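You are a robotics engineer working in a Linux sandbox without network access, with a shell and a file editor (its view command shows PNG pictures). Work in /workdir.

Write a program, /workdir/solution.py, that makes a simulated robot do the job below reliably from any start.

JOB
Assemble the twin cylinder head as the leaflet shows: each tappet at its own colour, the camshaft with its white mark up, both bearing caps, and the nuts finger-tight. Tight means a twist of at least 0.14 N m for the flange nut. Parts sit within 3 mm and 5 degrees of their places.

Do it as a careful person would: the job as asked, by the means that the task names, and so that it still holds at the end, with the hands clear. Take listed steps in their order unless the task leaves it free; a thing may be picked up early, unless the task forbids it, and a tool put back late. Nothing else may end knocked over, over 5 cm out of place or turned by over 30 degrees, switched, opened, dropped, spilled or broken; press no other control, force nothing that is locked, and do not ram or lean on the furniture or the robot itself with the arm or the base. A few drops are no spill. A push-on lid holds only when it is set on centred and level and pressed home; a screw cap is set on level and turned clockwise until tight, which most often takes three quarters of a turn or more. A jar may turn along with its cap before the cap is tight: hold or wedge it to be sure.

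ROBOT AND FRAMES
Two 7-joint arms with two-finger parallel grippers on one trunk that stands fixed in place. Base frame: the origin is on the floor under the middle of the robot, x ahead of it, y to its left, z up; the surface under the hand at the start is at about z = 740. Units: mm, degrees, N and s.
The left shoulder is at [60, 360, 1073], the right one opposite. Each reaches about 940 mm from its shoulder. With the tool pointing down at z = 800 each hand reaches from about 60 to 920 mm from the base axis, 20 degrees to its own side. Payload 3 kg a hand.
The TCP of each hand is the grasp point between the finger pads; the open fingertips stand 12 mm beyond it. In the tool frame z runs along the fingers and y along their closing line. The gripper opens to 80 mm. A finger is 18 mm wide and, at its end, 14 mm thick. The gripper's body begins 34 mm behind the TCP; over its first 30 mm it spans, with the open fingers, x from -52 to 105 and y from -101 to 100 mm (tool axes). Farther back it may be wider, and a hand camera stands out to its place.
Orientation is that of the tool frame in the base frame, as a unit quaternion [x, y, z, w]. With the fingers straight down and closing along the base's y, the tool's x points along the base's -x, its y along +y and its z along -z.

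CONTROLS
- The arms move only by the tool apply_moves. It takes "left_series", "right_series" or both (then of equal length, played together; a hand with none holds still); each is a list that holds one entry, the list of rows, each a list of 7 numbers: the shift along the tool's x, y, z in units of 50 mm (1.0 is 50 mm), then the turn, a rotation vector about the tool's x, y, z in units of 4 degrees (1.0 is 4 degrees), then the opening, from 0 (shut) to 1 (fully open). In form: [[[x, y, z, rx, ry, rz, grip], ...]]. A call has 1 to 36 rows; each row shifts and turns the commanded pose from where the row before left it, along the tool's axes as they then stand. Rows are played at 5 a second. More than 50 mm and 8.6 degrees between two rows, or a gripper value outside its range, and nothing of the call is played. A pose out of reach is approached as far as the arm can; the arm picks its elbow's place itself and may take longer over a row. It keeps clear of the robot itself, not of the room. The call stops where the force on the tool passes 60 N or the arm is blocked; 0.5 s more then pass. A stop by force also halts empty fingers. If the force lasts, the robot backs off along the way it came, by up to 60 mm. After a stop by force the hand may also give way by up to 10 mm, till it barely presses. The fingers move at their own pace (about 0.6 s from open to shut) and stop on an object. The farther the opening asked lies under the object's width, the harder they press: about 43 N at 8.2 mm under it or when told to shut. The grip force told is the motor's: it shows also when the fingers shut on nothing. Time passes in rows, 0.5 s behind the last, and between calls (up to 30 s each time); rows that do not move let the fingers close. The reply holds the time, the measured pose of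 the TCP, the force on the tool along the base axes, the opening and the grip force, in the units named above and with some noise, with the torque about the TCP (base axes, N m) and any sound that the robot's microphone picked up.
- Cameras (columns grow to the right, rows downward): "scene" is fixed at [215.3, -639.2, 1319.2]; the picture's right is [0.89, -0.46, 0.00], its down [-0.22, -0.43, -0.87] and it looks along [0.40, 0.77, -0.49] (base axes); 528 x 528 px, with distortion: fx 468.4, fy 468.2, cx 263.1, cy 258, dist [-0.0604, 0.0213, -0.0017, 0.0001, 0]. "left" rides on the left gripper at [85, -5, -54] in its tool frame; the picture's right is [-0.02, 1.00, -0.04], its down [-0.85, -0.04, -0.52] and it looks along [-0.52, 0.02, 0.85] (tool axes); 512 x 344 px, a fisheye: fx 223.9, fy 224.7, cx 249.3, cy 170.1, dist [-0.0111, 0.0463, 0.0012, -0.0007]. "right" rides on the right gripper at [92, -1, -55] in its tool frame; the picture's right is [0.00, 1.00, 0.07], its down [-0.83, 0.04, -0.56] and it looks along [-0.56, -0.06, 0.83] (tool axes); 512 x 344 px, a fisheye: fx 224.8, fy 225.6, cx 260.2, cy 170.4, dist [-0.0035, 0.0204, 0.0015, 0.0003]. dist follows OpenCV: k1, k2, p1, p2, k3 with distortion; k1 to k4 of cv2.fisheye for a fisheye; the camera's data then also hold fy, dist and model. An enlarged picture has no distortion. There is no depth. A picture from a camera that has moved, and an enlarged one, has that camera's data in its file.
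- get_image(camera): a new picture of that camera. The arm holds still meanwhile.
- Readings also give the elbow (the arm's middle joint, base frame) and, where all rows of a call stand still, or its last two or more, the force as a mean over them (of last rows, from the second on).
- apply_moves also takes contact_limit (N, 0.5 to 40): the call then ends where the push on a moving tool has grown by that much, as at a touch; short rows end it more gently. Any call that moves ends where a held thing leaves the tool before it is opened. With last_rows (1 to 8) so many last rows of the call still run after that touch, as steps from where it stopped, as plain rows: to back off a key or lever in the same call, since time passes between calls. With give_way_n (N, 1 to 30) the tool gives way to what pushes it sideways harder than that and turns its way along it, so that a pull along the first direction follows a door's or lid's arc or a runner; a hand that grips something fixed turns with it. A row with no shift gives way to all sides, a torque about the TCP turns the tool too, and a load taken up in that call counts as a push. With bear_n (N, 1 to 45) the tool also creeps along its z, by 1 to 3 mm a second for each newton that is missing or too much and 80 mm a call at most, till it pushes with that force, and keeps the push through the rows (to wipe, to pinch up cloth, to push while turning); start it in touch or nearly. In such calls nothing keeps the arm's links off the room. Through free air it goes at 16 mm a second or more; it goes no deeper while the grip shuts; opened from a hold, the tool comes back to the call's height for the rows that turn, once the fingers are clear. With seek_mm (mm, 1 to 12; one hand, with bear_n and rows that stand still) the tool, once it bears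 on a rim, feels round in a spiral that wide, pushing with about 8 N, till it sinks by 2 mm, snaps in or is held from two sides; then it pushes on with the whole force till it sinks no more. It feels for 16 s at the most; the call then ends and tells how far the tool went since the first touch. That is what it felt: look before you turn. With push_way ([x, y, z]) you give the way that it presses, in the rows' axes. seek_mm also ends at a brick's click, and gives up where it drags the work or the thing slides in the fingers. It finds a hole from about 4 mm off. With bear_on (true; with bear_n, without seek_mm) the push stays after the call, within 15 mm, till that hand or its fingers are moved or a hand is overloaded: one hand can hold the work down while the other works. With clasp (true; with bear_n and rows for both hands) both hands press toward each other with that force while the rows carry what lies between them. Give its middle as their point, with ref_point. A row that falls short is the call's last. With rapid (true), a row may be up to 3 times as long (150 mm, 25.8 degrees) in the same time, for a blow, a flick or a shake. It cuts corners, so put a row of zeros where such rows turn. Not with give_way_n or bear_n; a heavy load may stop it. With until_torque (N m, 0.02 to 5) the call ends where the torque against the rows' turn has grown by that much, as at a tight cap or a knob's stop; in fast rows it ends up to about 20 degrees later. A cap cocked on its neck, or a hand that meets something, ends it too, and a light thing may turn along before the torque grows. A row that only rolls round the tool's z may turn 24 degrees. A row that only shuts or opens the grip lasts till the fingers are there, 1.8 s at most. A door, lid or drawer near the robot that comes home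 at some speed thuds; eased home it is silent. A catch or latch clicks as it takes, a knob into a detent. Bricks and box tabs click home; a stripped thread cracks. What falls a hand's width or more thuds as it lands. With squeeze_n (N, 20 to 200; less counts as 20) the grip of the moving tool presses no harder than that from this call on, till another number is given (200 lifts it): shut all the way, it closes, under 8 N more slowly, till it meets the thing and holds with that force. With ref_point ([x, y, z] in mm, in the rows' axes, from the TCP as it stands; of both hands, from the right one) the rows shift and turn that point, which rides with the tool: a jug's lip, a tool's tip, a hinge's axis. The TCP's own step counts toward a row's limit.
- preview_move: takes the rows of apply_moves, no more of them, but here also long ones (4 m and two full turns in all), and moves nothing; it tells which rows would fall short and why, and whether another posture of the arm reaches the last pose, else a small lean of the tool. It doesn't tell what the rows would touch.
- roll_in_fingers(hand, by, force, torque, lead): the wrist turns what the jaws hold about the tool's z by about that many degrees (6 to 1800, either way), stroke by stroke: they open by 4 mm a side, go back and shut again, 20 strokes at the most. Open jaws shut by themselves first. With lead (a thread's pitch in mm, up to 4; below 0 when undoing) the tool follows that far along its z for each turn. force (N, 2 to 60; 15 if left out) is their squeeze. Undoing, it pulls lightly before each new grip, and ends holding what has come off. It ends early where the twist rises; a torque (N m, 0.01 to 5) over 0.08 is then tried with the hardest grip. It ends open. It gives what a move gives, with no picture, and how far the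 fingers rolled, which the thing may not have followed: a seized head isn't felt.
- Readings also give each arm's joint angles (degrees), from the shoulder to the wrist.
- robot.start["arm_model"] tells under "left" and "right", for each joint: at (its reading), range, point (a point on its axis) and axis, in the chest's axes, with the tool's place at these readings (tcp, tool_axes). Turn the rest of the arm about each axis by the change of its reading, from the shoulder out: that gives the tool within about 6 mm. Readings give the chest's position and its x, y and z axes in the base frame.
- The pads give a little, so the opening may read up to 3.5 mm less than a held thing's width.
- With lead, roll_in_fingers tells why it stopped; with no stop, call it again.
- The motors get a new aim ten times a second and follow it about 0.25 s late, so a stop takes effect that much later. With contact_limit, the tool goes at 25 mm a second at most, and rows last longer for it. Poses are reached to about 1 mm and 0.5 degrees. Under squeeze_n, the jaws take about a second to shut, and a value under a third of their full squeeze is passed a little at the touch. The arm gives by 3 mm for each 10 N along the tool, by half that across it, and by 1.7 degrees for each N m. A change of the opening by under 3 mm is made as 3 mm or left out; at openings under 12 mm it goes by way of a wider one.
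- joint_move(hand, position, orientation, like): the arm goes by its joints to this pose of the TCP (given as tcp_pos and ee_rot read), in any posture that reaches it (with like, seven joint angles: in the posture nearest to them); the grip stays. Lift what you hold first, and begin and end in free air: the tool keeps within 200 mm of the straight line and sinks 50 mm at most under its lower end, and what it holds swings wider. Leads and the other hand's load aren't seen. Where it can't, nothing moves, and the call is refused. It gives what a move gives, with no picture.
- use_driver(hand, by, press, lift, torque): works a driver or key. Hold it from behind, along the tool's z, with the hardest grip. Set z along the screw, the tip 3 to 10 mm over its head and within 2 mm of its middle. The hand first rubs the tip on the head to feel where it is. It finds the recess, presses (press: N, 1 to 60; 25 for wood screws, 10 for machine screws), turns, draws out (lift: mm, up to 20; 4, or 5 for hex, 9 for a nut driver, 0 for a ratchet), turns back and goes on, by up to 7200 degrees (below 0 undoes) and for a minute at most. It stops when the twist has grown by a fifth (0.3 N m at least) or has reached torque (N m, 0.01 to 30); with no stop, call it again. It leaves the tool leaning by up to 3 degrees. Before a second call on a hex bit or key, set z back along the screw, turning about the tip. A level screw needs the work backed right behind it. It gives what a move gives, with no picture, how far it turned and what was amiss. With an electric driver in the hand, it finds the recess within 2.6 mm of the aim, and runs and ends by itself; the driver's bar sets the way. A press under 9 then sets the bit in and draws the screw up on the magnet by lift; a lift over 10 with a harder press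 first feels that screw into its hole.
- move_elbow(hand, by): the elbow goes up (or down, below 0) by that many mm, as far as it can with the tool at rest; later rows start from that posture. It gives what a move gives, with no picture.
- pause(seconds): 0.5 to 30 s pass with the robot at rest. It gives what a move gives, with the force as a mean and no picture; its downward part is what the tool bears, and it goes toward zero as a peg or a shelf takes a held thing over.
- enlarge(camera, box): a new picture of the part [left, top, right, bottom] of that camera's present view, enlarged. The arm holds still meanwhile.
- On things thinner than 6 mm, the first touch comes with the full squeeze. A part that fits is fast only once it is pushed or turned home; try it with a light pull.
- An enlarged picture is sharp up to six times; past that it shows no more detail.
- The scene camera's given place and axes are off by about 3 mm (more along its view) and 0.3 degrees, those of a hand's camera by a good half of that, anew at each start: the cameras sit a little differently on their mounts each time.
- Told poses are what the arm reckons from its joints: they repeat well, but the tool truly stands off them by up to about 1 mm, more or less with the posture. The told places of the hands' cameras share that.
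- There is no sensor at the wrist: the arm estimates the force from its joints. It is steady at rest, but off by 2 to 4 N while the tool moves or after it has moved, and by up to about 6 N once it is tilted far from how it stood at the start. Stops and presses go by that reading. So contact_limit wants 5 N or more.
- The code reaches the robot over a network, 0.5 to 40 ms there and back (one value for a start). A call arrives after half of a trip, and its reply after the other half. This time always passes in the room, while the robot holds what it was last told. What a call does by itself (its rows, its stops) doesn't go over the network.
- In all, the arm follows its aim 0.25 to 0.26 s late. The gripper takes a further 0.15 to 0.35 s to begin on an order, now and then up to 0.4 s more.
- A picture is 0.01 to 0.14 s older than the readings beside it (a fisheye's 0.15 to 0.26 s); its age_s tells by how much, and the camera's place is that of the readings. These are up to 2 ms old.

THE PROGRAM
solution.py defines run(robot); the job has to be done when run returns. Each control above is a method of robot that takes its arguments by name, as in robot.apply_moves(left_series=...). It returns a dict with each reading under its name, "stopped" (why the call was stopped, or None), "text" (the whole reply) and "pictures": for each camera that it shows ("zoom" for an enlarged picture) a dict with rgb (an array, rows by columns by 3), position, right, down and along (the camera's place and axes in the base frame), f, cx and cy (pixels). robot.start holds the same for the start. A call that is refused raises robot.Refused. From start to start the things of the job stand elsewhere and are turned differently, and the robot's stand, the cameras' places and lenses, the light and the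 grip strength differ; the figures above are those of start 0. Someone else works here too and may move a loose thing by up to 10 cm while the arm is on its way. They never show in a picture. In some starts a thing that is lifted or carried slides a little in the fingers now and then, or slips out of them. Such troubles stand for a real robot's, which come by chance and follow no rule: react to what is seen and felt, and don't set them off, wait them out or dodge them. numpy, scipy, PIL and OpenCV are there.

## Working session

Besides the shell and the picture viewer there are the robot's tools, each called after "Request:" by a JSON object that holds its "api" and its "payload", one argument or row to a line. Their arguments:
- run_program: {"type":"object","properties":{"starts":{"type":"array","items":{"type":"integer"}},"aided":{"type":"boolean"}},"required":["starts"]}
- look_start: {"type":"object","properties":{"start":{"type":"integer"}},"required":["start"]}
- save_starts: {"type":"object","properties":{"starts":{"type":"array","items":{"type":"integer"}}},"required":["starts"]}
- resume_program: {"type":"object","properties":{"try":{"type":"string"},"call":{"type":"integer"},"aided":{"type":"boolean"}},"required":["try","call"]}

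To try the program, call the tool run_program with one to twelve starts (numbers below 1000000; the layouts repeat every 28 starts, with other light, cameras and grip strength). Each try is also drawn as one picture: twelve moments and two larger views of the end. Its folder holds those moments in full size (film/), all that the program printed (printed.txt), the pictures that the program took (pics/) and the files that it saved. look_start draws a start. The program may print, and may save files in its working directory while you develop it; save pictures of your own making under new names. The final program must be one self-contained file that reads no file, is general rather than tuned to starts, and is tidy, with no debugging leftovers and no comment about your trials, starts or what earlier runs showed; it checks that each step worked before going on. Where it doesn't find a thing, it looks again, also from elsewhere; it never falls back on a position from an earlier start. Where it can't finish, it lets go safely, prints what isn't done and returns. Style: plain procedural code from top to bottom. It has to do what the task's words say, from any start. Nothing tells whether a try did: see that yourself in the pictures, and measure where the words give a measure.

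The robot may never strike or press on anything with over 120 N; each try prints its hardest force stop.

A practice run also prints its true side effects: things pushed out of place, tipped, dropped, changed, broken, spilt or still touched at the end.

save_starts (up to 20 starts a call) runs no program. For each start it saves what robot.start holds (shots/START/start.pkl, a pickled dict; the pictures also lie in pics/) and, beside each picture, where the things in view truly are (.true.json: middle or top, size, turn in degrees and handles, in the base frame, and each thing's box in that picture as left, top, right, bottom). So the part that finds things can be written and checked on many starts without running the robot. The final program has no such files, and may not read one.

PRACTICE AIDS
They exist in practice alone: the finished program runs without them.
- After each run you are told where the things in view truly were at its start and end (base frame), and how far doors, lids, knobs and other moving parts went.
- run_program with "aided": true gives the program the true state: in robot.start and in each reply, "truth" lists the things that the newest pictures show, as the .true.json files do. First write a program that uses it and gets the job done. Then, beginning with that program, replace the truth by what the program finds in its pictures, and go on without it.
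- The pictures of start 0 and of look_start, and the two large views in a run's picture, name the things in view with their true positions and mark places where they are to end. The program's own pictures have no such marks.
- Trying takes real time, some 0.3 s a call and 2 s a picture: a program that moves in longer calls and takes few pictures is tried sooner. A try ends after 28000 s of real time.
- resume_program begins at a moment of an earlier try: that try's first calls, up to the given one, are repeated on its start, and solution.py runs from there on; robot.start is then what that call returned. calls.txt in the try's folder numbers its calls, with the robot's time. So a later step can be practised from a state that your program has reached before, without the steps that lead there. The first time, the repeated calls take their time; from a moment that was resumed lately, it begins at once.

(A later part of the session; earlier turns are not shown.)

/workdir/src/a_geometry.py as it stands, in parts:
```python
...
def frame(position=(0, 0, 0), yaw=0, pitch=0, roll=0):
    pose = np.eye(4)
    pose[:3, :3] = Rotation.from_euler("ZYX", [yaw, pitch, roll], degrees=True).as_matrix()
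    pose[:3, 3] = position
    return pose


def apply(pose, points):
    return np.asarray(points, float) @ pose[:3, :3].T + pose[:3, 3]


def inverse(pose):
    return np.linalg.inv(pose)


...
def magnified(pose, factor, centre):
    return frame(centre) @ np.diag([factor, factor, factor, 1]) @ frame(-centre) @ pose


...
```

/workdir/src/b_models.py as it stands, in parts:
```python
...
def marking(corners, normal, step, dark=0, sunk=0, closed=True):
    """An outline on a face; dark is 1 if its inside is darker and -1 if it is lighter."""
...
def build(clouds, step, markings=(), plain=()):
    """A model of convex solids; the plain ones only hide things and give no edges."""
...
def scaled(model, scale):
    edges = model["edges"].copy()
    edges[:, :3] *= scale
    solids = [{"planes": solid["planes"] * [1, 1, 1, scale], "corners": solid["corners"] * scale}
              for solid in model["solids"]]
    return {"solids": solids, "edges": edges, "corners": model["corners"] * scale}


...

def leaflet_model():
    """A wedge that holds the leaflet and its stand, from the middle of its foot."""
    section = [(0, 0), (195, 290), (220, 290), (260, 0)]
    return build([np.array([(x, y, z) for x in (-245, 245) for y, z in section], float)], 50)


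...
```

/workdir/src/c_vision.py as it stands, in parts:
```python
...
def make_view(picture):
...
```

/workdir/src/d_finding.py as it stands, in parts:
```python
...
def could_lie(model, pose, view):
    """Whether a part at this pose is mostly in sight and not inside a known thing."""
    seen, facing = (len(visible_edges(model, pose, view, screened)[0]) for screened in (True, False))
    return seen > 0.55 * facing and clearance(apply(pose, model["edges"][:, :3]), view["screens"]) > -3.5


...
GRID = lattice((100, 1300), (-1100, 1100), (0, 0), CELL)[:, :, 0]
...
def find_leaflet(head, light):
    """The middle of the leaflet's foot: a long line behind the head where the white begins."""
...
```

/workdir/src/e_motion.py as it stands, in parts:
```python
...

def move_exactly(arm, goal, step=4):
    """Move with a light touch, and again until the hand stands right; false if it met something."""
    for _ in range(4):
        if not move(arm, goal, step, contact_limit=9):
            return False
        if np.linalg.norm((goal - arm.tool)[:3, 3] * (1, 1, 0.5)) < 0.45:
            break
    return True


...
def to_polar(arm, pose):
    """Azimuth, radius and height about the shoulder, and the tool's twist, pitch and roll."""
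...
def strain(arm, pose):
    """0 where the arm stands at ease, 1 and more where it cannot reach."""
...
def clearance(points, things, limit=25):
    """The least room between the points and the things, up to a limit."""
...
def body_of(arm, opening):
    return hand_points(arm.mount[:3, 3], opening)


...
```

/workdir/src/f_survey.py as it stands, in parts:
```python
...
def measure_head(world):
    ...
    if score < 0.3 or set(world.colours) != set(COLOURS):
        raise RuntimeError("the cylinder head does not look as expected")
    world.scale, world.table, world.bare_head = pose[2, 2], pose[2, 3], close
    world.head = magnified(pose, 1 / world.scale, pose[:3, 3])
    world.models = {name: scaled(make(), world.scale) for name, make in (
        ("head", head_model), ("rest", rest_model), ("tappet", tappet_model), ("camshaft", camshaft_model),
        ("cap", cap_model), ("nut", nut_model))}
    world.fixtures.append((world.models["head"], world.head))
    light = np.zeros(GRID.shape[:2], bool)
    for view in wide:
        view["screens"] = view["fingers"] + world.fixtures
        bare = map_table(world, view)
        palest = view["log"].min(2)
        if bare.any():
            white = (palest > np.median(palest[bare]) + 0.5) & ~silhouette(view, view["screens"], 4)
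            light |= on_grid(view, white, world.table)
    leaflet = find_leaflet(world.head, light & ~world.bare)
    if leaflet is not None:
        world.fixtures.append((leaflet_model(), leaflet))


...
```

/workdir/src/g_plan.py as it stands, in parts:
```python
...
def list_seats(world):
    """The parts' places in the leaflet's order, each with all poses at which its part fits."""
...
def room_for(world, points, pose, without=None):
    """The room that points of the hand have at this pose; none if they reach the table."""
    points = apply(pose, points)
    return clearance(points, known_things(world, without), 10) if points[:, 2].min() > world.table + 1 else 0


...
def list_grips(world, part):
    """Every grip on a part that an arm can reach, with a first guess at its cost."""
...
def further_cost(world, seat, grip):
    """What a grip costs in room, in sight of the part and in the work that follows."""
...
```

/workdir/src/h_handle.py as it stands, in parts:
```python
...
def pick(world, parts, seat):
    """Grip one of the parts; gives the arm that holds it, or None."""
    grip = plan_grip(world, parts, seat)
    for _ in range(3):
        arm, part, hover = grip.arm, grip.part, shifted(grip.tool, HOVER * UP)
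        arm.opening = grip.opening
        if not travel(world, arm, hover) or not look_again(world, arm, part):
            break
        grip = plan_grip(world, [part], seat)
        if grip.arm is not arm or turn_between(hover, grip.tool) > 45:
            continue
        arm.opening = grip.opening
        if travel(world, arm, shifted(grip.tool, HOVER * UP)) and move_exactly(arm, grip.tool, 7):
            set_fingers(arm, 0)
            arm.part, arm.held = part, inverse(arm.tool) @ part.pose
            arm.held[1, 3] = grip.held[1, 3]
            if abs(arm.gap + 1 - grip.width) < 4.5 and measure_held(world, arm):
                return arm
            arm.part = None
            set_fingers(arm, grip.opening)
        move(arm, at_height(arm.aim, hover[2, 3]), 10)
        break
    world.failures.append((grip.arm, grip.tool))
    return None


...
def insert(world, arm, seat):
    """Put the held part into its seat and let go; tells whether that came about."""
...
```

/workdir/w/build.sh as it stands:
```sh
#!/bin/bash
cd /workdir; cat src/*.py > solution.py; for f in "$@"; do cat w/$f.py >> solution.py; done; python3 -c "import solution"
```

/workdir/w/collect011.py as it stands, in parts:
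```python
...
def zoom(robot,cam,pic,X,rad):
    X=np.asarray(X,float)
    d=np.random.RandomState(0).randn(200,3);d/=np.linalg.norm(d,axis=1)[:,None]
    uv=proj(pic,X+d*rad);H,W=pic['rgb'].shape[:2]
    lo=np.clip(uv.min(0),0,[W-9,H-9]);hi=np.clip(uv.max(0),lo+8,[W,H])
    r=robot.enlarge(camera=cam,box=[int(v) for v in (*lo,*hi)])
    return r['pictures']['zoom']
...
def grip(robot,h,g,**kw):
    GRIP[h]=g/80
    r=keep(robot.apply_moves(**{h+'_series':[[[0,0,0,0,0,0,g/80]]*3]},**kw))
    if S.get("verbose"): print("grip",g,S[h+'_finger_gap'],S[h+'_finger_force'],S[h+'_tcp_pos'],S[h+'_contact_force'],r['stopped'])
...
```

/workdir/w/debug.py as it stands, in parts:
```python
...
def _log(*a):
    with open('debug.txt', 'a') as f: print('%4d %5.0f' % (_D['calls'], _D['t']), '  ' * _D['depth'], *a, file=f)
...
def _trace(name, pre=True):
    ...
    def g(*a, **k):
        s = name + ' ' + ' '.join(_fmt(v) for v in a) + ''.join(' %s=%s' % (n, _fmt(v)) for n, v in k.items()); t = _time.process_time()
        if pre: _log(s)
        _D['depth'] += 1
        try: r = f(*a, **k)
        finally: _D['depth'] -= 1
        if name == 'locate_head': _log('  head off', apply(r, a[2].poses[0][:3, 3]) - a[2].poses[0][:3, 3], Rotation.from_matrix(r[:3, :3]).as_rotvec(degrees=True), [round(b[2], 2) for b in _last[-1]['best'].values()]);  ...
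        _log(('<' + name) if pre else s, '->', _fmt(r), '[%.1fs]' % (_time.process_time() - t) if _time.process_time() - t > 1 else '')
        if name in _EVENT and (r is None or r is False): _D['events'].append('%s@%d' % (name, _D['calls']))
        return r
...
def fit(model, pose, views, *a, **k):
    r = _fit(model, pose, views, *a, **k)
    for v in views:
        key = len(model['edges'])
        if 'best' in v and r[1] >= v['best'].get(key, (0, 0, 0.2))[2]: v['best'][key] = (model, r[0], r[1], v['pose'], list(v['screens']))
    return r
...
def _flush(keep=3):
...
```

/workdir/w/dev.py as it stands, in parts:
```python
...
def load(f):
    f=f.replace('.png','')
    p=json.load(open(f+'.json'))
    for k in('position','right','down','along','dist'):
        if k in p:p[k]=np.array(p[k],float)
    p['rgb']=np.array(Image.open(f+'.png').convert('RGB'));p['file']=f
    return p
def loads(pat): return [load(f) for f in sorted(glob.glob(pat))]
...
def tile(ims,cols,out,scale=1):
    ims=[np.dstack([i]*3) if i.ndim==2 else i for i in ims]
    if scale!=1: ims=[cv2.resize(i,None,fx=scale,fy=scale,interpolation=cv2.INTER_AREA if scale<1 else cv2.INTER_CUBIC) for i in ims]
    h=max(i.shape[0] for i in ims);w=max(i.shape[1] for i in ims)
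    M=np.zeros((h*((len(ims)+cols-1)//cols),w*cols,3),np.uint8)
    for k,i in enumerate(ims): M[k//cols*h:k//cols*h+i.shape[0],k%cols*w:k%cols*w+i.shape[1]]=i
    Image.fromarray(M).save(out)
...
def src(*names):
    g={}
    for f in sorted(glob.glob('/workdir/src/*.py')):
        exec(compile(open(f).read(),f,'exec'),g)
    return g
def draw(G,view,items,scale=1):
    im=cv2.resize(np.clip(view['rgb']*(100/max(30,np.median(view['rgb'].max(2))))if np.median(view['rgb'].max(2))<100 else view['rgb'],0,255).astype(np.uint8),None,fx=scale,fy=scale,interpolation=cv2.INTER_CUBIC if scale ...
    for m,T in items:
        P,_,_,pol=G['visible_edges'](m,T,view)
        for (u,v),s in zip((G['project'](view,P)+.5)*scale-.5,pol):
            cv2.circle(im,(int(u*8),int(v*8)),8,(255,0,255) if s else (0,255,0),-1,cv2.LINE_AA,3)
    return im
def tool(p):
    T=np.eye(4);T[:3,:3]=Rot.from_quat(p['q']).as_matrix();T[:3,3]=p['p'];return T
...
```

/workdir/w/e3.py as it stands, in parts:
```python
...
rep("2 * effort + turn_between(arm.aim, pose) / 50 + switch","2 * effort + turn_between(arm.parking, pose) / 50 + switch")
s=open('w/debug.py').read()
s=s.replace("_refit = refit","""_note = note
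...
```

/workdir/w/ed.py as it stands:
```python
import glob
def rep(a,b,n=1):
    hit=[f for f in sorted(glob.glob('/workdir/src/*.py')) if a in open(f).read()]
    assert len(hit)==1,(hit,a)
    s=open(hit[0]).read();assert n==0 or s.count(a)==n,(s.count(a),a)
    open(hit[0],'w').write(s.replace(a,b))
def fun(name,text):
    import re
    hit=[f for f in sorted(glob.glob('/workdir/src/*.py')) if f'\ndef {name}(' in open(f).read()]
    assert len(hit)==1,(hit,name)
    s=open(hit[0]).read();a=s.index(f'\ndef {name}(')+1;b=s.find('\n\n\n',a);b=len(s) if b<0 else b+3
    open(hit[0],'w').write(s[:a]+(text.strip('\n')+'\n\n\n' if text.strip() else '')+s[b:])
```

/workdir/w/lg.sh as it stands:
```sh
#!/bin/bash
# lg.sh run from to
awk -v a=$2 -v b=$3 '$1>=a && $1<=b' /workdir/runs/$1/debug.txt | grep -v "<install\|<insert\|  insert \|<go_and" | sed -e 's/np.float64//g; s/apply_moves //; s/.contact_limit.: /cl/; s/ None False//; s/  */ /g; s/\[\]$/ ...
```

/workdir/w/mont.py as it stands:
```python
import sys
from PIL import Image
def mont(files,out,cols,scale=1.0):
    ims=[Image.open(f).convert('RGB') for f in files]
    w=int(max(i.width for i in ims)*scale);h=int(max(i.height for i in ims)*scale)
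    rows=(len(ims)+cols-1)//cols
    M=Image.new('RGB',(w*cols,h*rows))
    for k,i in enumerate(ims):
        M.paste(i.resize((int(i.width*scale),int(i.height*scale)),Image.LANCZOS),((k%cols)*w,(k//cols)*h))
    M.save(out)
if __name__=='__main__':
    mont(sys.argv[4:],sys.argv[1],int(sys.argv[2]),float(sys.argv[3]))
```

Request:
{"api": "run_program", "payload": {
  "starts": [0,2,4,13]
}}

```text
start 0: the program crashed; ended at 134 s after 94 calls; force stops 0; side effects: none; picture: runs/016_start0/film.png
truly, at the start (base frame, mm): red tappet middle [542.0, 429.0, 754.0], turned 46.0 degrees; yellow tappet middle [489.0, 509.0, 754.0], turned -53.0 degrees; green tappet middle [624.0, 403.0, 754.0], turned 122.0 degrees; blue tappet middle [566.0, 330.0, 754.0], turned -146.0 degrees; camshaft middle [493.0, 134.0, 775.0], turned -95.0 degrees; bearing cap middle [656.0, -123.0, 750.0], turned -148.0 degrees; bearing cap middle [662.0, -261.0, 750.0], turned 98.0 degrees; flange nut middle [445.0, -126.0, 748.0], turned -157.0 degrees; flange nut middle [449.0, -187.0, 748.0], turned 12.0 degrees; flange nut middle [512.0, -41.0, 748.0], turned 15.0 degrees; flange nut middle [547.0, -198.0, 748.0], turned 101.0 degrees
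truly, at the end (base frame, mm): red tappet middle [676.0, 166.0, 835.0], turned -50.0 degrees; yellow tappet middle [672.0, 125.0, 835.0], turned -59.0 degrees; green tappet middle [624.0, 403.0, 754.0], turned 122.0 degrees; blue tappet middle [506.0, 377.0, 754.0], turned -146.0 degrees; camshaft middle [493.0, 134.0, 775.0], turned -95.0 degrees; bearing cap middle [656.0, -123.0, 750.0], turned -148.0 degrees; bearing cap middle [662.0, -261.0, 750.0], turned 98.0 degrees; flange nut middle [445.0, -126.0, 748.0], turned -157.0 degrees; flange nut middle [449.0, -187.0, 748.0], turned 12.0 degrees; flange nut middle [512.0, -41.0, 748.0], turned 15.0 degrees; flange nut middle [547.0, -198.0, 748.0], turned 101.0 degrees
real 140 cpu 23 look_again@90 pick@90
Traceback (most recent call last):
  File "solution.py", line 1626, in run
    try: _run(_Robot(robot))
         ~~~~^^^^^^^^^^^^^^^
  File "solution.py", line 1524, in run
    install(world, seat)
    ~~~~~~~^^^^^^^^^^^^^
  File "solution.py", line 1563, in g
    try: r = f(*a, **k)
             ~^^^^^^^^^
  File "solution.py", line 1503, in install
    arm = pick(world, loose_parts(world, seat), seat)
                      ~~~~~~~~~~~^^^^^^^^^^^^^
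  File "solution.py", line 1496, in loose_parts
    raise RuntimeError(f"a {seat.kind} is nowhere to be seen")
RuntimeError: a tappet is nowhere to be seen

start 2: the program crashed; ended at 124 s after 79 calls; force stops 0; side effects: none; picture: runs/016_start2/film.png
truly, at the start (base frame, mm): red tappet middle [608.0, 292.0, 751.0], turned 65.0 degrees; yellow tappet middle [556.0, 342.0, 751.0], turned -142.0 degrees; green tappet middle [446.0, 369.0, 751.0], turned -105.0 degrees; blue tappet middle [532.0, 195.0, 751.0], turned 31.0 degrees; camshaft middle [407.0, 30.0, 758.0], turned 92.0 degrees; bearing cap middle [625.0, -283.0, 747.0], turned -50.0 degrees; bearing cap middle [559.0, -389.0, 747.0], turned -94.0 degrees; flange nut middle [378.0, -185.0, 746.0], turned 95.0 degrees; flange nut middle [392.0, -376.0, 746.0], turned -54.0 degrees; flange nut middle [601.0, -225.0, 746.0], turned -11.0 degrees; flange nut middle [369.0, -248.0, 746.0], turned 164.0 degrees
truly, at the end (base frame, mm): red tappet middle [608.0, 292.0, 751.0], turned 65.0 degrees; yellow tappet middle [556.0, 342.0, 751.0], turned -142.0 degrees; green tappet middle [446.0, 369.0, 751.0], turned -105.0 degrees; blue tappet middle [490.0, -260.0, 751.0], turned 31.0 degrees; camshaft middle [407.0, 30.0, 758.0], turned 92.0 degrees; bearing cap middle [625.0, -283.0, 747.0], turned -50.0 degrees; bearing cap middle [559.0, -389.0, 747.0], turned -94.0 degrees; flange nut middle [378.0, -185.0, 746.0], turned 95.0 degrees; flange nut middle [392.0, -376.0, 746.0], turned -54.0 degrees; flange nut middle [601.0, -225.0, 746.0], turned -11.0 degrees; flange nut middle [369.0, -248.0, 746.0], turned 164.0 degrees
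real 133 cpu 29 line_up@69
Traceback (most recent call last):
  File "solution.py", line 1626, in run
    try: _run(_Robot(robot))
         ~~~~^^^^^^^^^^^^^^^
  File "solution.py", line 1524, in run
    install(world, seat)
    ~~~~~~~^^^^^^^^^^^^^
  File "solution.py", line 1563, in g
    try: r = f(*a, **k)
             ~^^^^^^^^^
  File "solution.py", line 1503, in install
    arm = pick(world, loose_parts(world, seat), seat)
                      ~~~~~~~~~~~^^^^^^^^^^^^^
  File "solution.py", line 1496, in loose_parts
    raise RuntimeError(f"a {seat.kind} is nowhere to be seen")
RuntimeError: a tappet is nowhere to be seen

start 4: the program crashed; ended at 96 s after 72 calls; force stops 0; side effects: none; picture: runs/016_start4/film.png
truly, at the start (base frame, mm): red tappet middle [446.0, 315.0, 748.0], turned -48.0 degrees; yellow tappet middle [399.0, 47.0, 748.0], turned 114.0 degrees; green tappet middle [511.0, 170.0, 748.0], turned -72.0 degrees; blue tappet middle [440.0, 173.0, 748.0], turned 15.0 degrees; camshaft middle [338.0, -19.0, 769.0], turned -95.0 degrees; bearing cap middle [648.0, -156.0, 744.0], turned -168.0 degrees; bearing cap middle [578.0, -307.0, 744.0], turned 167.0 degrees; flange nut middle [412.0, -253.0, 742.0], turned 57.0 degrees; flange nut middle [430.0, -299.0, 742.0], turned 140.0 degrees; flange nut middle [331.0, -304.0, 742.0], turned 34.0 degrees; flange nut middle [482.0, -328.0, 742.0], turned 178.0 degrees; leaflet middle [808.0, -228.0, 869.0], turned -102.0 degrees
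truly, at the end (base frame, mm): red tappet middle [446.0, 315.0, 748.0], turned -48.0 degrees; yellow tappet middle [371.0, 248.0, 748.0], turned 114.0 degrees; green tappet middle [511.0, 170.0, 748.0], turned -72.0 degrees; blue tappet middle [440.0, 173.0, 748.0], turned 15.0 degrees; camshaft middle [338.0, -19.0, 769.0], turned -95.0 degrees; bearing cap middle [648.0, -156.0, 744.0], turned -168.0 degrees; bearing cap middle [578.0, -307.0, 744.0], turned 167.0 degrees; flange nut middle [412.0, -253.0, 742.0], turned 57.0 degrees; flange nut middle [430.0, -299.0, 742.0], turned 140.0 degrees; flange nut middle [331.0, -304.0, 742.0], turned 34.0 degrees; flange nut middle [482.0, -328.0, 742.0], turned 178.0 degrees
real 110 cpu 26 line_up@63
Traceback (most recent call last):
  File "solution.py", line 1626, in run
    try: _run(_Robot(robot))
         ~~~~^^^^^^^^^^^^^^^
  File "solution.py", line 1524, in run
    install(world, seat)
    ~~~~~~~^^^^^^^^^^^^^
  File "solution.py", line 1563, in g
    try: r = f(*a, **k)
             ~^^^^^^^^^
  File "solution.py", line 1503, in install
    arm = pick(world, loose_parts(world, seat), seat)
                      ~~~~~~~~~~~^^^^^^^^^^^^^
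  File "solution.py", line 1496, in loose_parts
    raise RuntimeError(f"a {seat.kind} is nowhere to be seen")
RuntimeError: a tappet is nowhere to be seen

start 13: the program crashed; ended at 268 s after 171 calls; force stops 0; side effects: none; picture: runs/016_start13/film.png
truly, at the start (base frame, mm): red tappet middle [667.0, 328.0, 759.0], turned -40.0 degrees; yellow tappet middle [573.0, 332.0, 759.0], turned -65.0 degrees; green tappet middle [539.0, 519.0, 759.0], turned -96.0 degrees; blue tappet middle [484.0, 288.0, 759.0], turned 35.0 degrees; camshaft middle [513.0, 92.0, 778.0], turned -89.0 degrees; bearing cap middle [877.0, -140.0, 755.0], turned 91.0 degrees; bearing cap middle [767.0, -288.0, 755.0], turned 178.0 degrees; flange nut middle [473.0, -80.0, 754.0], turned 179.0 degrees; flange nut middle [461.0, -117.0, 754.0], turned -114.0 degrees; flange nut middle [593.0, -115.0, 754.0], turned 10.0 degrees; flange nut middle [634.0, -363.0, 754.0], turned -118.0 degrees
truly, at the end (base frame, mm): red tappet middle [693.0, 137.0, 832.0], turned -121.0 degrees; yellow tappet middle [693.0, 100.0, 832.0], turned -64.0 degrees; green tappet middle [694.0, 63.0, 832.0], turned -117.0 degrees; blue tappet middle [694.0, 25.0, 832.0], turned 66.0 degrees; camshaft middle [693.0, 94.0, 857.0], turned -89.0 degrees; bearing cap middle [877.0, -140.0, 755.0], turned 91.0 degrees; bearing cap middle [692.0, 170.0, 865.0], turned -90.0 degrees; flange nut middle [473.0, -80.0, 754.0], turned 179.0 degrees; flange nut middle [461.0, -117.0, 754.0], turned -114.0 degrees; flange nut middle [593.0, -115.0, 754.0], turned 10.0 degrees; flange nut middle [634.0, -363.0, 754.0], turned -118.0 degrees; leaflet middle [934.0, 139.0, 873.0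], turned -99.0 degrees
real 262 cpu 26
Traceback (most recent call last):
  File "solution.py", line 1626, in run
    try: _run(_Robot(robot))
         ~~~~^^^^^^^^^^^^^^^
  File "solution.py", line 1524, in run
    install(world, seat)
    ~~~~~~~^^^^^^^^^^^^^
  File "solution.py", line 1563, in g
    try: r = f(*a, **k)
             ~^^^^^^^^^
  File "solution.py", line 1503, in install
    arm = pick(world, loose_parts(world, seat), seat)
  File "solution.py", line 1563, in g
    try: r = f(*a, **k)
             ~^^^^^^^^^
  File "solution.py", line 1303, in pick
    grip = plan_grip(world, parts, seat)
  File "solution.py", line 1563, in g
    try: r = f(*a, **k)
             ~^^^^^^^^^
  File "solution.py", line 1249, in plan_grip
    raise RuntimeError(f"no hand can take the {seat.kind} where it lies")
RuntimeError: no hand can take the cap where it lies
```

```bash
cd /workdir; w/lg.sh 016_start0 88 95 | head -12; w/lg.sh 016_start2 60 80 260| grep -v " {[a-z]* P.*\]$"; w/lg.sh 016_start4 54 73 260| grep -v " {[a-z]* P.*\]$";  w/lg.sh 016_start13 166 173 260| head -12; rm -f w/m.png; python3 w/mont.py w/m.png 3 0.7 runs/016_start0/o0094.jpg runs/016_start2/o0079.jpg runs/016_start4/o0072.jpg
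```

```text
 88 121 plan_grip ({tappet P([563.8 329.2 754.2] y-0.1 t0.1)}) seat -> left P([563.8 329.2 767.3] y-15.1 t179.9) w31.3 c18.2 [1.3s]
 89 128 travel left P([563.8 329.2 827.3] y-15.1 t179.9) -> True 
 90 128 refit tappet 0.00 None
 90 128 forget {tappet P([563.8 329.2 754.2] y-0.1 t0.1)} -> None 
 90 128 look_again left {tappet P([563.8 329.2 754.2] y-0.1 t0.1)} -> False 
 90 128 <pick -> None [1.5s]
 90 128 survey 
 90 128 go_and_see [ 563.8 329.15 1160.34] [563.8 329.15 740.34]
 92 134 travel left P([ 618. 333.5 1076.7] y-0.0 t156.0) -> True 
 94 134 identify [502.79 378.77 740.34] 30 -> (tappet,P([504.8 376.4 753.8] y0.0 t0.1)) 
 94 134 <survey -> None 
 94 134 head P([669.9 103.4 740.3] y-94.9 t0.0) 1.0486984527070535 ['P([907. -13.7 740.3] y-100.9 t0.0)', 'P([489.1 119.3 740. ] y85.0 t0.0)']
 60 87 refit tappet 0.78 (([1.5,2.56,0.19]),([-0.11,0.2,0.2]))
 60 87 look_again right {tappet P([530.1 192.5 751.5] y-0.2 t0.3)} -> True 
 61 87 preview: right hand would fall short: row 4, 5 (row 4: joint 7 at its end (1 is at the shoulder); short by 1.0 mm and 5.0 degrees; another posture of the arm reaches the last pose)
 62 87 plan_grip ({tappet P([531.6 195. 751.7] y0.0 t0.1)}) seat -> right P([531.6 195. 764.6] y-90.0 t180.0) w28.4 c17.5 [2.2s]
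 63 91 travel right P([531.6 195. 824.6] y-90.0 t180.0) -> True 
 68 99 shut 27.2
 69 99 refit tappet 0.75 (([0.48,-0.04,0.21]),([0.22,0.22,-0.28]))
 69 99 measure_held right -> True 
 69 99 <pick -> right [5.3s]
 69 99 line_up right seat
 69 99 <line_up -> None 
 69 99 set_down right seat
 72 108 travel right P([ 490. -260. 798.9] y-90.0 t179.6) -> True 
 73 112 * {cl8} [490.3, -260.1, 764.3] F [1.2, -0.1, -0.1] gap 27.2 
 75 116 forget {tappet P([ 490.3 -259.8 751.8] y-0.5 t0.3)} -> None 
 75 116 <set_down -> None 
 75 116 survey 
 75 116 go_and_see [ 490.32 -259.78 1159.02] [ 490.32 -259.78 739.02]
 77 124 travel right P([ 554.1 -262.5 1069.4] y-0.0 t156.0) -> True 
 79 124 identify [ 489. -262.24 739.02] 30 -> (tappet,P([ 488.9 -262. 751.7] y0.0 t0.0)) 
 79 124 <survey -> None 
 79 124 head P([611. -39.4 739. ] y-96.1 t0.0) 0.9490157311552724 ['P([ 837.5 -137.9 739. ] y-92.1 t0.0)', 'P([431.4 -20. 739. ] y-96.1 t0.0)']
 54 67 travel right P([398.4 47.1 822.5] y-30.0 t180.0) -> True 
 55 67 refit tappet 0.73 (([-0.24,0.75,-0.31]),([-0.13,-0.12,0.07]))
 55 67 look_again right {tappet P([398.4 47.1 749.5] y0.0 t0.2)} -> True 
 56 67 plan_grip ({tappet P([398.2 47.9 749.2] y0.1 t0.1)}) seat -> right P([398.2 47.9 762.2] y-29.9 t179.9) w30.5 c18.1 [1.6s]
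 57 70 travel right P([398.2 47.9 822.2] y-29.9 t179.9) -> True 
 62 78 shut 29.3
 63 78 refit tappet 0.72 (([0.63,0.08,0.16]),([0.07,0.3,-0.1]))
 63 78 measure_held right -> True 
 63 78 <pick -> right [3.6s]
 63 78 line_up right seat
 63 78 <line_up -> None 
 63 78 set_down right seat
 65 82 travel right P([370. 250. 797.] y-30.0 t179.6) -> True 
 66 86 * {cl8} [369.9, 249.6, 762.5] F [-1.0, 0.4, 0.1] gap 29.3 
 68 90 forget {tappet P([370.3 249.4 749.8] y0.1 t0.2)} -> None 
 68 90 <set_down -> None 
 68 90 survey 
 68 90 go_and_see [ 370.32 249.39 1155.93] [370.32 249.39 735.93]
 70 95 travel right P([ 416.1 205.3 1068.6] y-40.0 t156.0) -> True 
 72 95 identify [370.23 249.46 735.93] 30 -> (tappet,P([370.7 249.2 749.8] y0.0 t0.1)) 
 72 95 <survey -> None 
 72 95 head P([516.6 -48.2 735.9] y-94.7 t0.0) 1.022074216300156 ['P([ 710.8 -209.8 735.9] y-102.7 t0.0)', 'P([336.3 -33.2 735.6] y85.2 t0.0)']
 167 261 <line_up -> P([691.1 169.3 876.3] y0.7 t168.2) 
 167 261 lower_in right seat P([691.1 169.3 876.3] y0.7 t168.2)
 168 264 * {cl8} [691.2, 169.0, 885.5] F [0.0, 0.8, -2.0] gap 18.1 
 168 264 <lower_in -> True 
 170 268 sits_well right {cap P([692.2 169.1 874.9] y-89.4 t0.6)} seat
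 171 268 refit cap 0.68 (([0.02,0.01,-0.73]),([0.12,0.09,-0.51]))
 171 268 seat_error right {cap P([692.2 169.1 874.9] y-89.4 t0.6)} seat -> (0.73,0.15) 
 171 268 <sits_well -> True 
 171 268 install seat[694.6 -7.1 864.2]
 171 268 pick ({cap P([ 875.3 -139.8 755.5] y90.9 t0.4)}) seat
 171 268 head P([693.7 81.1 747.3] y-89.4 t0.0) 0.9282275839651547 ['P([843.2 157.7 747.3] y-99.4 t0.0)', 'P([512.3 78.5 747.3] y-89.4 t0.0)']
 171 268 {camshaft P([693.7 82.3 856.7] y-89.5 t0.3) None True} [ -1.2 0. 117.9]
```

View /workdir/w/m.png

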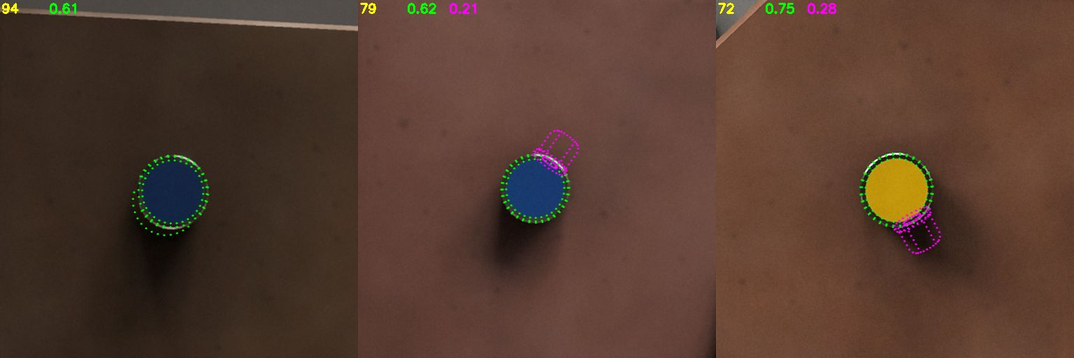

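```bash
cd /workdir && for s in 0 2 4; do grep "identify.*tappet\|go_and_see  \[" runs/016_start$s/debug.txt | sed 's/  */ /g' | cut -c1-120 | sed -n '5,22p'; grep "  {tappet.*\]$" runs/016_start$s/debug.txt | tail -4| sed 's/  */ /g'; done
```

```text
 20 21 go_and_see [ 540.38 114.51 1160.34] [540.38 114.51 740.34]
 26 26 identify [564.69 338.37 740.34] 30 -> (tappet,P([563.9 329.2 754.5] y-0.5 t0.2)) 
 27 26 identify [591.56 319.38 740.34] 30 -> (tappet,P([563.8 329.2 754.2] y-0.1 t0.1)) 
 28 26 go_and_see [ 623.3 378.37 1160.34] [623.3 378.37 740.34]
 32 35 identify [481.31 512.84 740.34] 30 -> (tappet,P([487.7 508.1 754.5] y0.6 t0.3)) 
 33 35 identify [561.8 422.54 740.34] 30 -> (tappet,P([540.3 428.4 754.3] y0.0 t0.3)) 
 35 35 identify [611.95 404.97 740.34] 30 -> (tappet,P([621.8 402.5 753.8] y-0.0 t0.2)) 
 36 35 go_and_see [ 577.02 -159.64 1160.34] [ 577.02 -159.64 740.34]
 90 128 go_and_see [ 563.8 329.15 1160.34] [563.8 329.15 740.34]
 94 134 identify [502.79 378.77 740.34] 30 -> (tappet,P([504.8 376.4 753.8] y0.0 t0.1)) 
 94 134 {tappet P([563.9 329.2 754.5] y-0.5 t0.2) blue False} [-205.9 -119.2 13.5]
 94 134 {tappet P([672.4 125.4 835.1] y-4.9 t0.2) yellow True} [-21.1 0.6 90.3]
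 94 134 {tappet P([676.5 167.2 835.5] y-95.0 t0.3) red True} [-61.2 1. 90.7]
 94 134 {tappet P([504.8 376.4 753.8] y0.0 t0.1) blue False} [-245.9 -179.1 12.9]
 21 31 go_and_see [ 481.73 -25.5 1159.02] [481.73 -25.5 739.02]
 27 36 identify [529.32 199.7 739.02] 30 -> (tappet,P([530. 192.3 751.6] y-0.4 t0.1)) 
 33 36 identify [549.98 177.94 739.02] 30 -> (tappet,P([530.1 192.5 751.5] y-0.2 t0.3)) 
 35 36 go_and_see [ 570.24 236.54 1159.02] [570.24 236.54 739.02]
 40 58 identify [462.48 357.27 739.02] 30 -> (tappet,P([446. 367.3 751. ] y-0.7 t0.1)) 
 41 58 identify [554.75 343.02 739.02] 30 -> (tappet,P([555.2 340.1 751.7] y0.0 t0.2)) 
 43 58 identify [607.03 291.71 739.02] 30 -> (tappet,P([606.6 290.5 751.5] y-0.0 t0.3)) 
 45 58 identify [553.42 187.19 739.02] 30 -> (tappet,P([530.8 193.1 751.7] y0.0 t0.2)) 
 46 58 go_and_see [ 512.53 -300.37 1159.02] [ 512.53 -300.37 739.02]
 75 116 go_and_see [ 490.32 -259.78 1159.02] [ 490.32 -259.78 739.02]
 79 124 identify [ 489. -262.24 739.02] 30 -> (tappet,P([ 488.9 -262. 751.7] y0.0 t0.0)) 
 79 124 {tappet P([530. 192.3 751.6] y-0.4 t0.1) blue False} [-233.6 -110.9 13.2]
 79 124 {tappet P([446. 367.3 751. ] y-0.7 t0.1) green False} [-407.5 -218.6 12.7]
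 79 124 {tappet P([555.2 340.1 751.7] y0.0 t0.2) yellow False} [-391.3 -101.2 13.4]
 79 124 {tappet P([ 488.9 -262. 751.7] y0.0 t0.0) blue False} [ 247. -102.8 13.3]
 21 28 go_and_see [ 387.04 -37.5 1155.93] [387.04 -37.5 735.93]
 27 32 identify [398.72 49.77 735.93] 30 -> (tappet,P([398.4 47.1 749.7] y-0.0 t0.1)) 
 28 32 identify [439.66 181.41 735.93] 30 -> (tappet,P([439.5 173.4 749.8] y0.2 t0.4)) 
 29 32 identify [525.82 158.2 735.93] 30 -> (tappet,P([510.8 169.9 749.7] y0.2 t0.4)) 
 33 32 identify [423.78 39.01 735.93] 30 -> (tappet,P([398.4 47.1 749.5] y0.0 t0.2)) 
 35 32 identify [378.94 66.79 735.93] 30 -> (tappet,P([398.4 47.1 749.5] y-0.0 t0.4)) 
 35 32 go_and_see [ 468.98 226.67 1155.93] [468.98 226.67 735.93]
 39 46 identify [446.27 321.39 735.93] 30 -> (tappet,P([446.6 315.4 749.6] y-0.0 t0.2)) 
 40 46 identify [464.53 308.01 735.93] 30 -> (tappet,P([446.4 315.3 749.5] y-0.0 t0.2)) 
 44 46 go_and_see [ 424.68 -311.51 1155.93] [ 424.68 -311.51 735.93]
 68 90 go_and_see [ 370.32 249.39 1155.93] [370.32 249.39 735.93]
 72 95 identify [370.23 249.46 735.93] 30 -> (tappet,P([370.7 249.2 749.8] y0.0 t0.1)) 
 72 95 {tappet P([398.4 47.1 749.7] y-0.0 t0.1) yellow False} [ -83.4 -122.9 13.4]
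 72 95 {tappet P([439.5 173.4 749.8] y0.2 t0.4) blue False} [-209.8 -93. 13.6]
 72 95 {tappet P([510.8 169.9 749.7] y0.2 t0.4) green False} [-212.2 -23.2 13.5]
 72 95 {tappet P([370.7 249.2 749.8] y0.0 t0.1) yellow False} [-278.3 -166.1 13.6]
```

```bash
cd /workdir && cat > w/t15.py <<'E'
from dev import *
import pickle,os
G=src();globals().update(G);ims=[]
def sheet(w,h,lean):
    T=frame(roll=90-lean)
    c=apply(T,[(-w/2,0,0),(w/2,0,0),(w/2,h,0),(-w/2,h,0)])
    return build([],10,marking(c,T[:3,2],8,-1),[np.vstack([c,c-3*T[:3,2]])])
D=[]
for s in(0,2,4,13):
    w=pickle.load(open(f'runs/016_start{s}/world.pkl','rb'));P=loads(f'runs/016_start{s}/pics/*zoom.png');V=[]
    for p,c in zip(P[4:9:2],w.bare_head):
        v=make_view(p);v['screens']=list(c['fingers'])+w.fixtures[:1];v['pose'][:3,3]=c['pose'][:3,3];V.append(v)
    D.append((w,V));best=[]
    for h in(297,305,315,325):
      for lean in(30,33,35,37):
        M=scaled(sheet(420,h,lean),w.scale)
        L,q=fit(M,w.fixtures[1][1],V,(15,10,2,2,0,3,.02),(25,15,8,4));best.append((q,h,lean,L,M))
    q,h,lean,L,M=max(best,key=lambda b:b[0]);sc=np.linalg.norm(L[:3,0])
    print(s,round(q,2),h,lean,sc,Rotation.from_matrix(L[:3,:3]/sc).as_euler('ZYX',degrees=True),L[:3,3],apply(inverse(w.fixtures[1][1]),L[:3,3]))
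    if s in(4,13):ims+=[draw(G,v,[(M,L)]) for v in V]
tile(ims,3,'w/m.png',.8)
E
rm -f w/m.png; python3 w/t15.py; grep -h -o '{"name": "leaflet[^}]*}' shots/{4,13}/pics/*.true.json | head -3
```

```text
0 0.82 325 30 0.9336378412206016 [-100.81   -0.24    0.04] [911.25 -15.64 740.58] [1.14 4.52 0.24]
2 0.7 325 30 1.0227234081848136 [-92.94  -0.22   0.01] [ 838.17 -120.05  740.15] [-17.86   0.03   1.13]
4 0.81 325 30 0.9928373063559295 [-101.98   -0.09    0.02] [ 713.06 -208.65  737.62] [-1.66  1.95  1.69]
13 0.82 297 30 1.0321133940273952 [-99.54  -0.52   0.09] [844.81 153.57 749.03] [3.84 2.25 1.76]
{"name": "leaflet", "centre": [808.0, -228.0, 869.0], "size": [424.0, 194.0, 268.0], "yaw": -102.0, "tilt": 0, "foot_top_z": [735.0, 1003.0], "box": [11, 92, 208, 296]}
{"name": "leaflet", "centre": [808.0, -228.0, 869.0], "size": [424.0, 194.0, 268.0], "yaw": -102.0, "tilt": 0, "foot_top_z": [735.0, 1003.0], "box": [243, 148, 427, 292]}
{"name": "leaflet", "centre": [808.0, -228.0, 869.0], "size": [424.0, 194.0, 268.0], "yaw": -102.0, "tilt": 0, "foot_top_z": [735.0, 1003.0], "box": [361, 187, 540, 447]}
```

View /workdir/w/m.png

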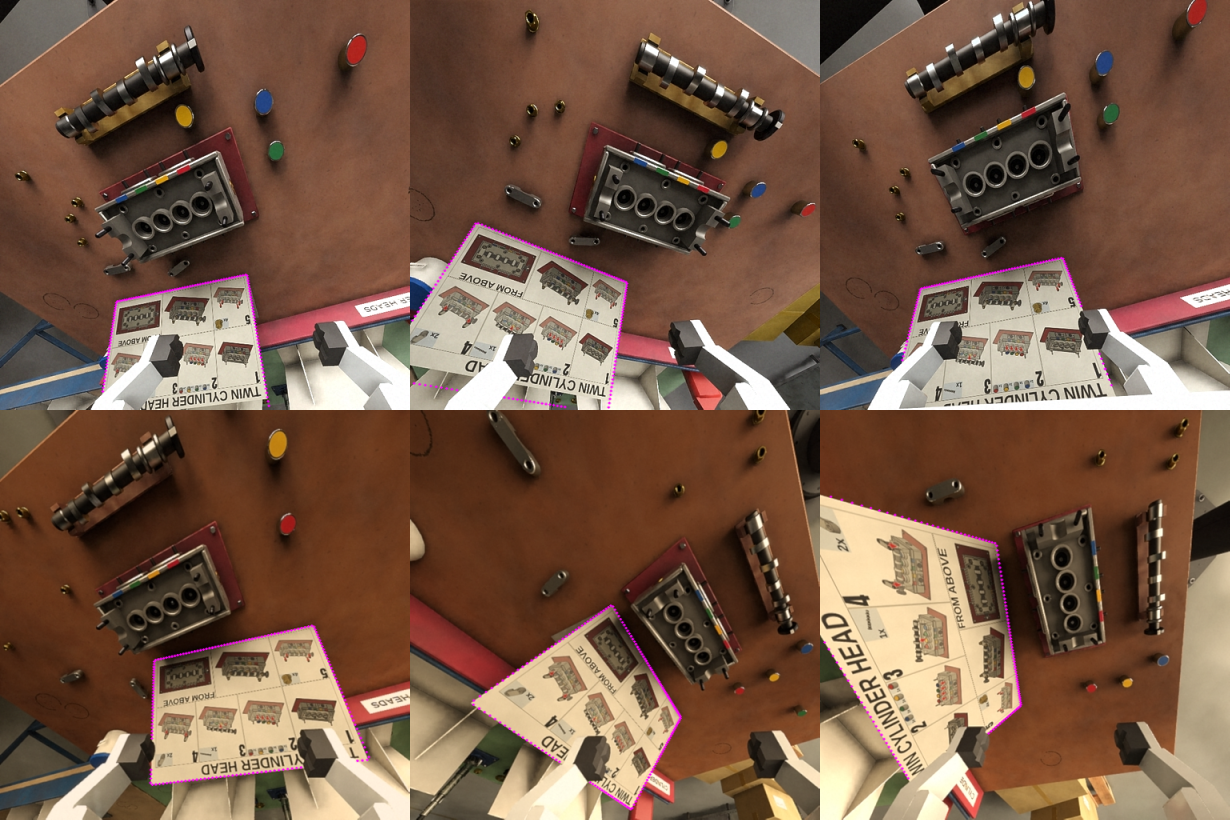

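```bash
cd /workdir && cat > w/e4.py <<'E'
import sys;sys.path.insert(0,'w')
from ed import *
fun('leaflet_model','''
def leaflet_model(margin=0):
    """A wedge that holds the leaflet and its stand, from the middle of its foot."""
    section = [(1 - margin, 0), (154, 265 + margin), (160 + margin, 265 + margin), (195 + margin, 0)]
    wedge = np.array([(side * (210 + margin), y, z) for side in (-1, 1) for y, z in section], float)
    sheet = [(-210, 0, 1), (210, 0, 1), (210, 148.5, 258), (-210, 148.5, 258)]
    return build([], 8, marking(sheet, (0, -0.87, 0.5), 8, -1), [wedge])
''')
rep('''    return seen > 0.55 * facing and clearance(apply(pose, model["edges"][:, :3]), view["screens"]) > -3.5''',
'''    inside = np.vstack([share * model["edges"][:, :3] for share in (0.3, 1)])
    return seen > 0.55 * facing and clearance(apply(pose, inside), view["screens"]) > -3''')
rep('''    light = np.zeros(GRID.shape[:2], bool)
    for view in wide:
''','''    measure_leaflet(world, wide)


def measure_leaflet(world, views):
    """Add the leaflet to the things that the hands must keep clear of."""
    light = np.zeros(GRID.shape[:2], bool)
    for view in views:
''')
rep('''    leaflet = find_leaflet(world.head, light & ~world.bare)
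    if leaflet is not None:
        world.fixtures.append((leaflet_model(), leaflet))
''','''    rough = find_leaflet(world.head, light & ~world.bare)
    if rough is None:
        return
    pose, score = fit(leaflet_model(), rough, views, (15, 10, 2, 1, 0, 3, 0.04), (30, 15, 8, 4))
    scale = np.linalg.norm(pose[:3, 0])
    if score > 0.4:
        world.fixtures.append((scaled(leaflet_model(4), scale), magnified(pose, 1 / scale, pose[:3, 3])))
    else:
        world.fixtures.append((leaflet_model(25), rough))
''')
rep("def move_exactly(arm, goal, step=4):","def move_exactly(arm, goal, step=4, tolerance=0.45):")
rep("(1, 1, 0.5)) < 0.45","(1, 1, 0.5)) < tolerance")
rep("move_exactly(arm, grip.tool, 7)","move_exactly(arm, grip.tool, 7, 0.9)")
s=open('w/debug.py').read()
s=s.replace("    finally:\n        _flush(0)","    except Exception as e: print(''.join(_tb.format_exception(e)[-2:])[-300:]); _log(_tb.format_exc())\n    finally:\n        _flush(0)")
open('w/debug.py','w').write(s)
E
python3 w/e4.py && w/build.sh quick debug; grep -h "! short" runs/016*/debug.txt | sed 's/  */ /g'| cut -c1-260; cat > w/t16.py <<'E'
from dev import *
import pickle,os,time
G=src();globals().update(G)
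w=pickle.load(open(f'runs/016_start13/world.pkl','rb'))
w.fixtures[1]=(scaled(leaflet_model(4),.958),frame((844.8,153.6,747.3),-99.5))
part=[p for p in w.parts if p.kind=='cap' and not p.seated][0];seat=list_seats(w)[6]
t=time.time()
for g in sorted(list_grips(w,part),key=lambda g:g.cost)[:24]:
    print(g.arm.hand,to_polar(g.arm,g.tool)[3:].round(),g.tool[:3,3].round(),round(strain(g.arm,g.tool),2),round(g.cost,1),round(room_for(w,body_of(g.arm,g.opening),g.tool,part),1),round(further_cost(w,seat,g),1))
print(time.time()-t)
E
python3 w/t16.py
```

```text
right [-14. -24.   0.] [ 872. -140.  767.] 0.87 7.7 -21.4 inf
right [-194.   24.   -0.] [ 872. -140.  767.] 0.97 8.5 -21.4 inf
right [-15. -24.   0.] [ 853. -140.  767.] 0.64 9.2 -11.5 inf
right [-194.   34.   -0.] [ 870. -140.  767.] 0.99 9.4 -19.3 inf
right [-14. -24.   0.] [ 872. -140.  767.] 0.87 9.7 -21.4 inf
right [-194.   24.   -0.] [ 872. -140.  767.] 0.97 10.5 -21.4 inf
right [-195.   24.   -0.] [ 853. -140.  767.] 0.98 11.0 -11.5 inf
right [-15. -24.   0.] [ 853. -140.  767.] 0.64 11.2 -11.5 inf
right [-194.   34.   -0.] [ 870. -140.  767.] 0.99 11.4 -19.3 inf
right [-194.   34.   -0.] [ 889. -140.  767.] 0.98 11.8 -23.2 inf
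right [-195.   34.   -0.] [ 852. -140.  767.] 1.0 11.9 -4.7 inf
right [-14. -24.  18.] [ 872. -142.  767.] 0.76 12.5 0 inf
right [-194.   42.   -0.] [ 888. -140.  766.] 0.99 12.7 -22.0 inf
right [-195.   24.   -0.] [ 853. -140.  767.] 0.98 13.0 -11.5 inf
right [-194.   24.  -18.] [ 872. -142.  767.] 0.87 13.1 0 inf
right [-14. -38.   0.] [ 870. -140.  766.] 0.58 13.2 0 inf
right [-15. -12.  18.] [ 855. -142.  766.] 0.9 13.4 0 inf
right [-194.   34.   -0.] [ 889. -140.  767.] 0.98 13.8 -23.2 inf
right [-195.   34.   -0.] [ 852. -140.  767.] 1.0 13.9 -4.7 inf
right [-194.   34.  -18.] [ 870. -142.  766.] 0.89 14.0 0 inf
right [-15. -24.  18.] [ 853. -143.  767.] 0.53 14.0 0 inf
right [-14. -24.  18.] [ 872. -142.  767.] 0.76 14.5 0 inf
right [-194.   42.   -0.] [ 888. -140.  766.] 0.99 14.7 -22.0 inf
right [-195.   12.  -18.] [ 855. -142.  766.] 0.9 14.7 0 inf
0.1136484146118164
```

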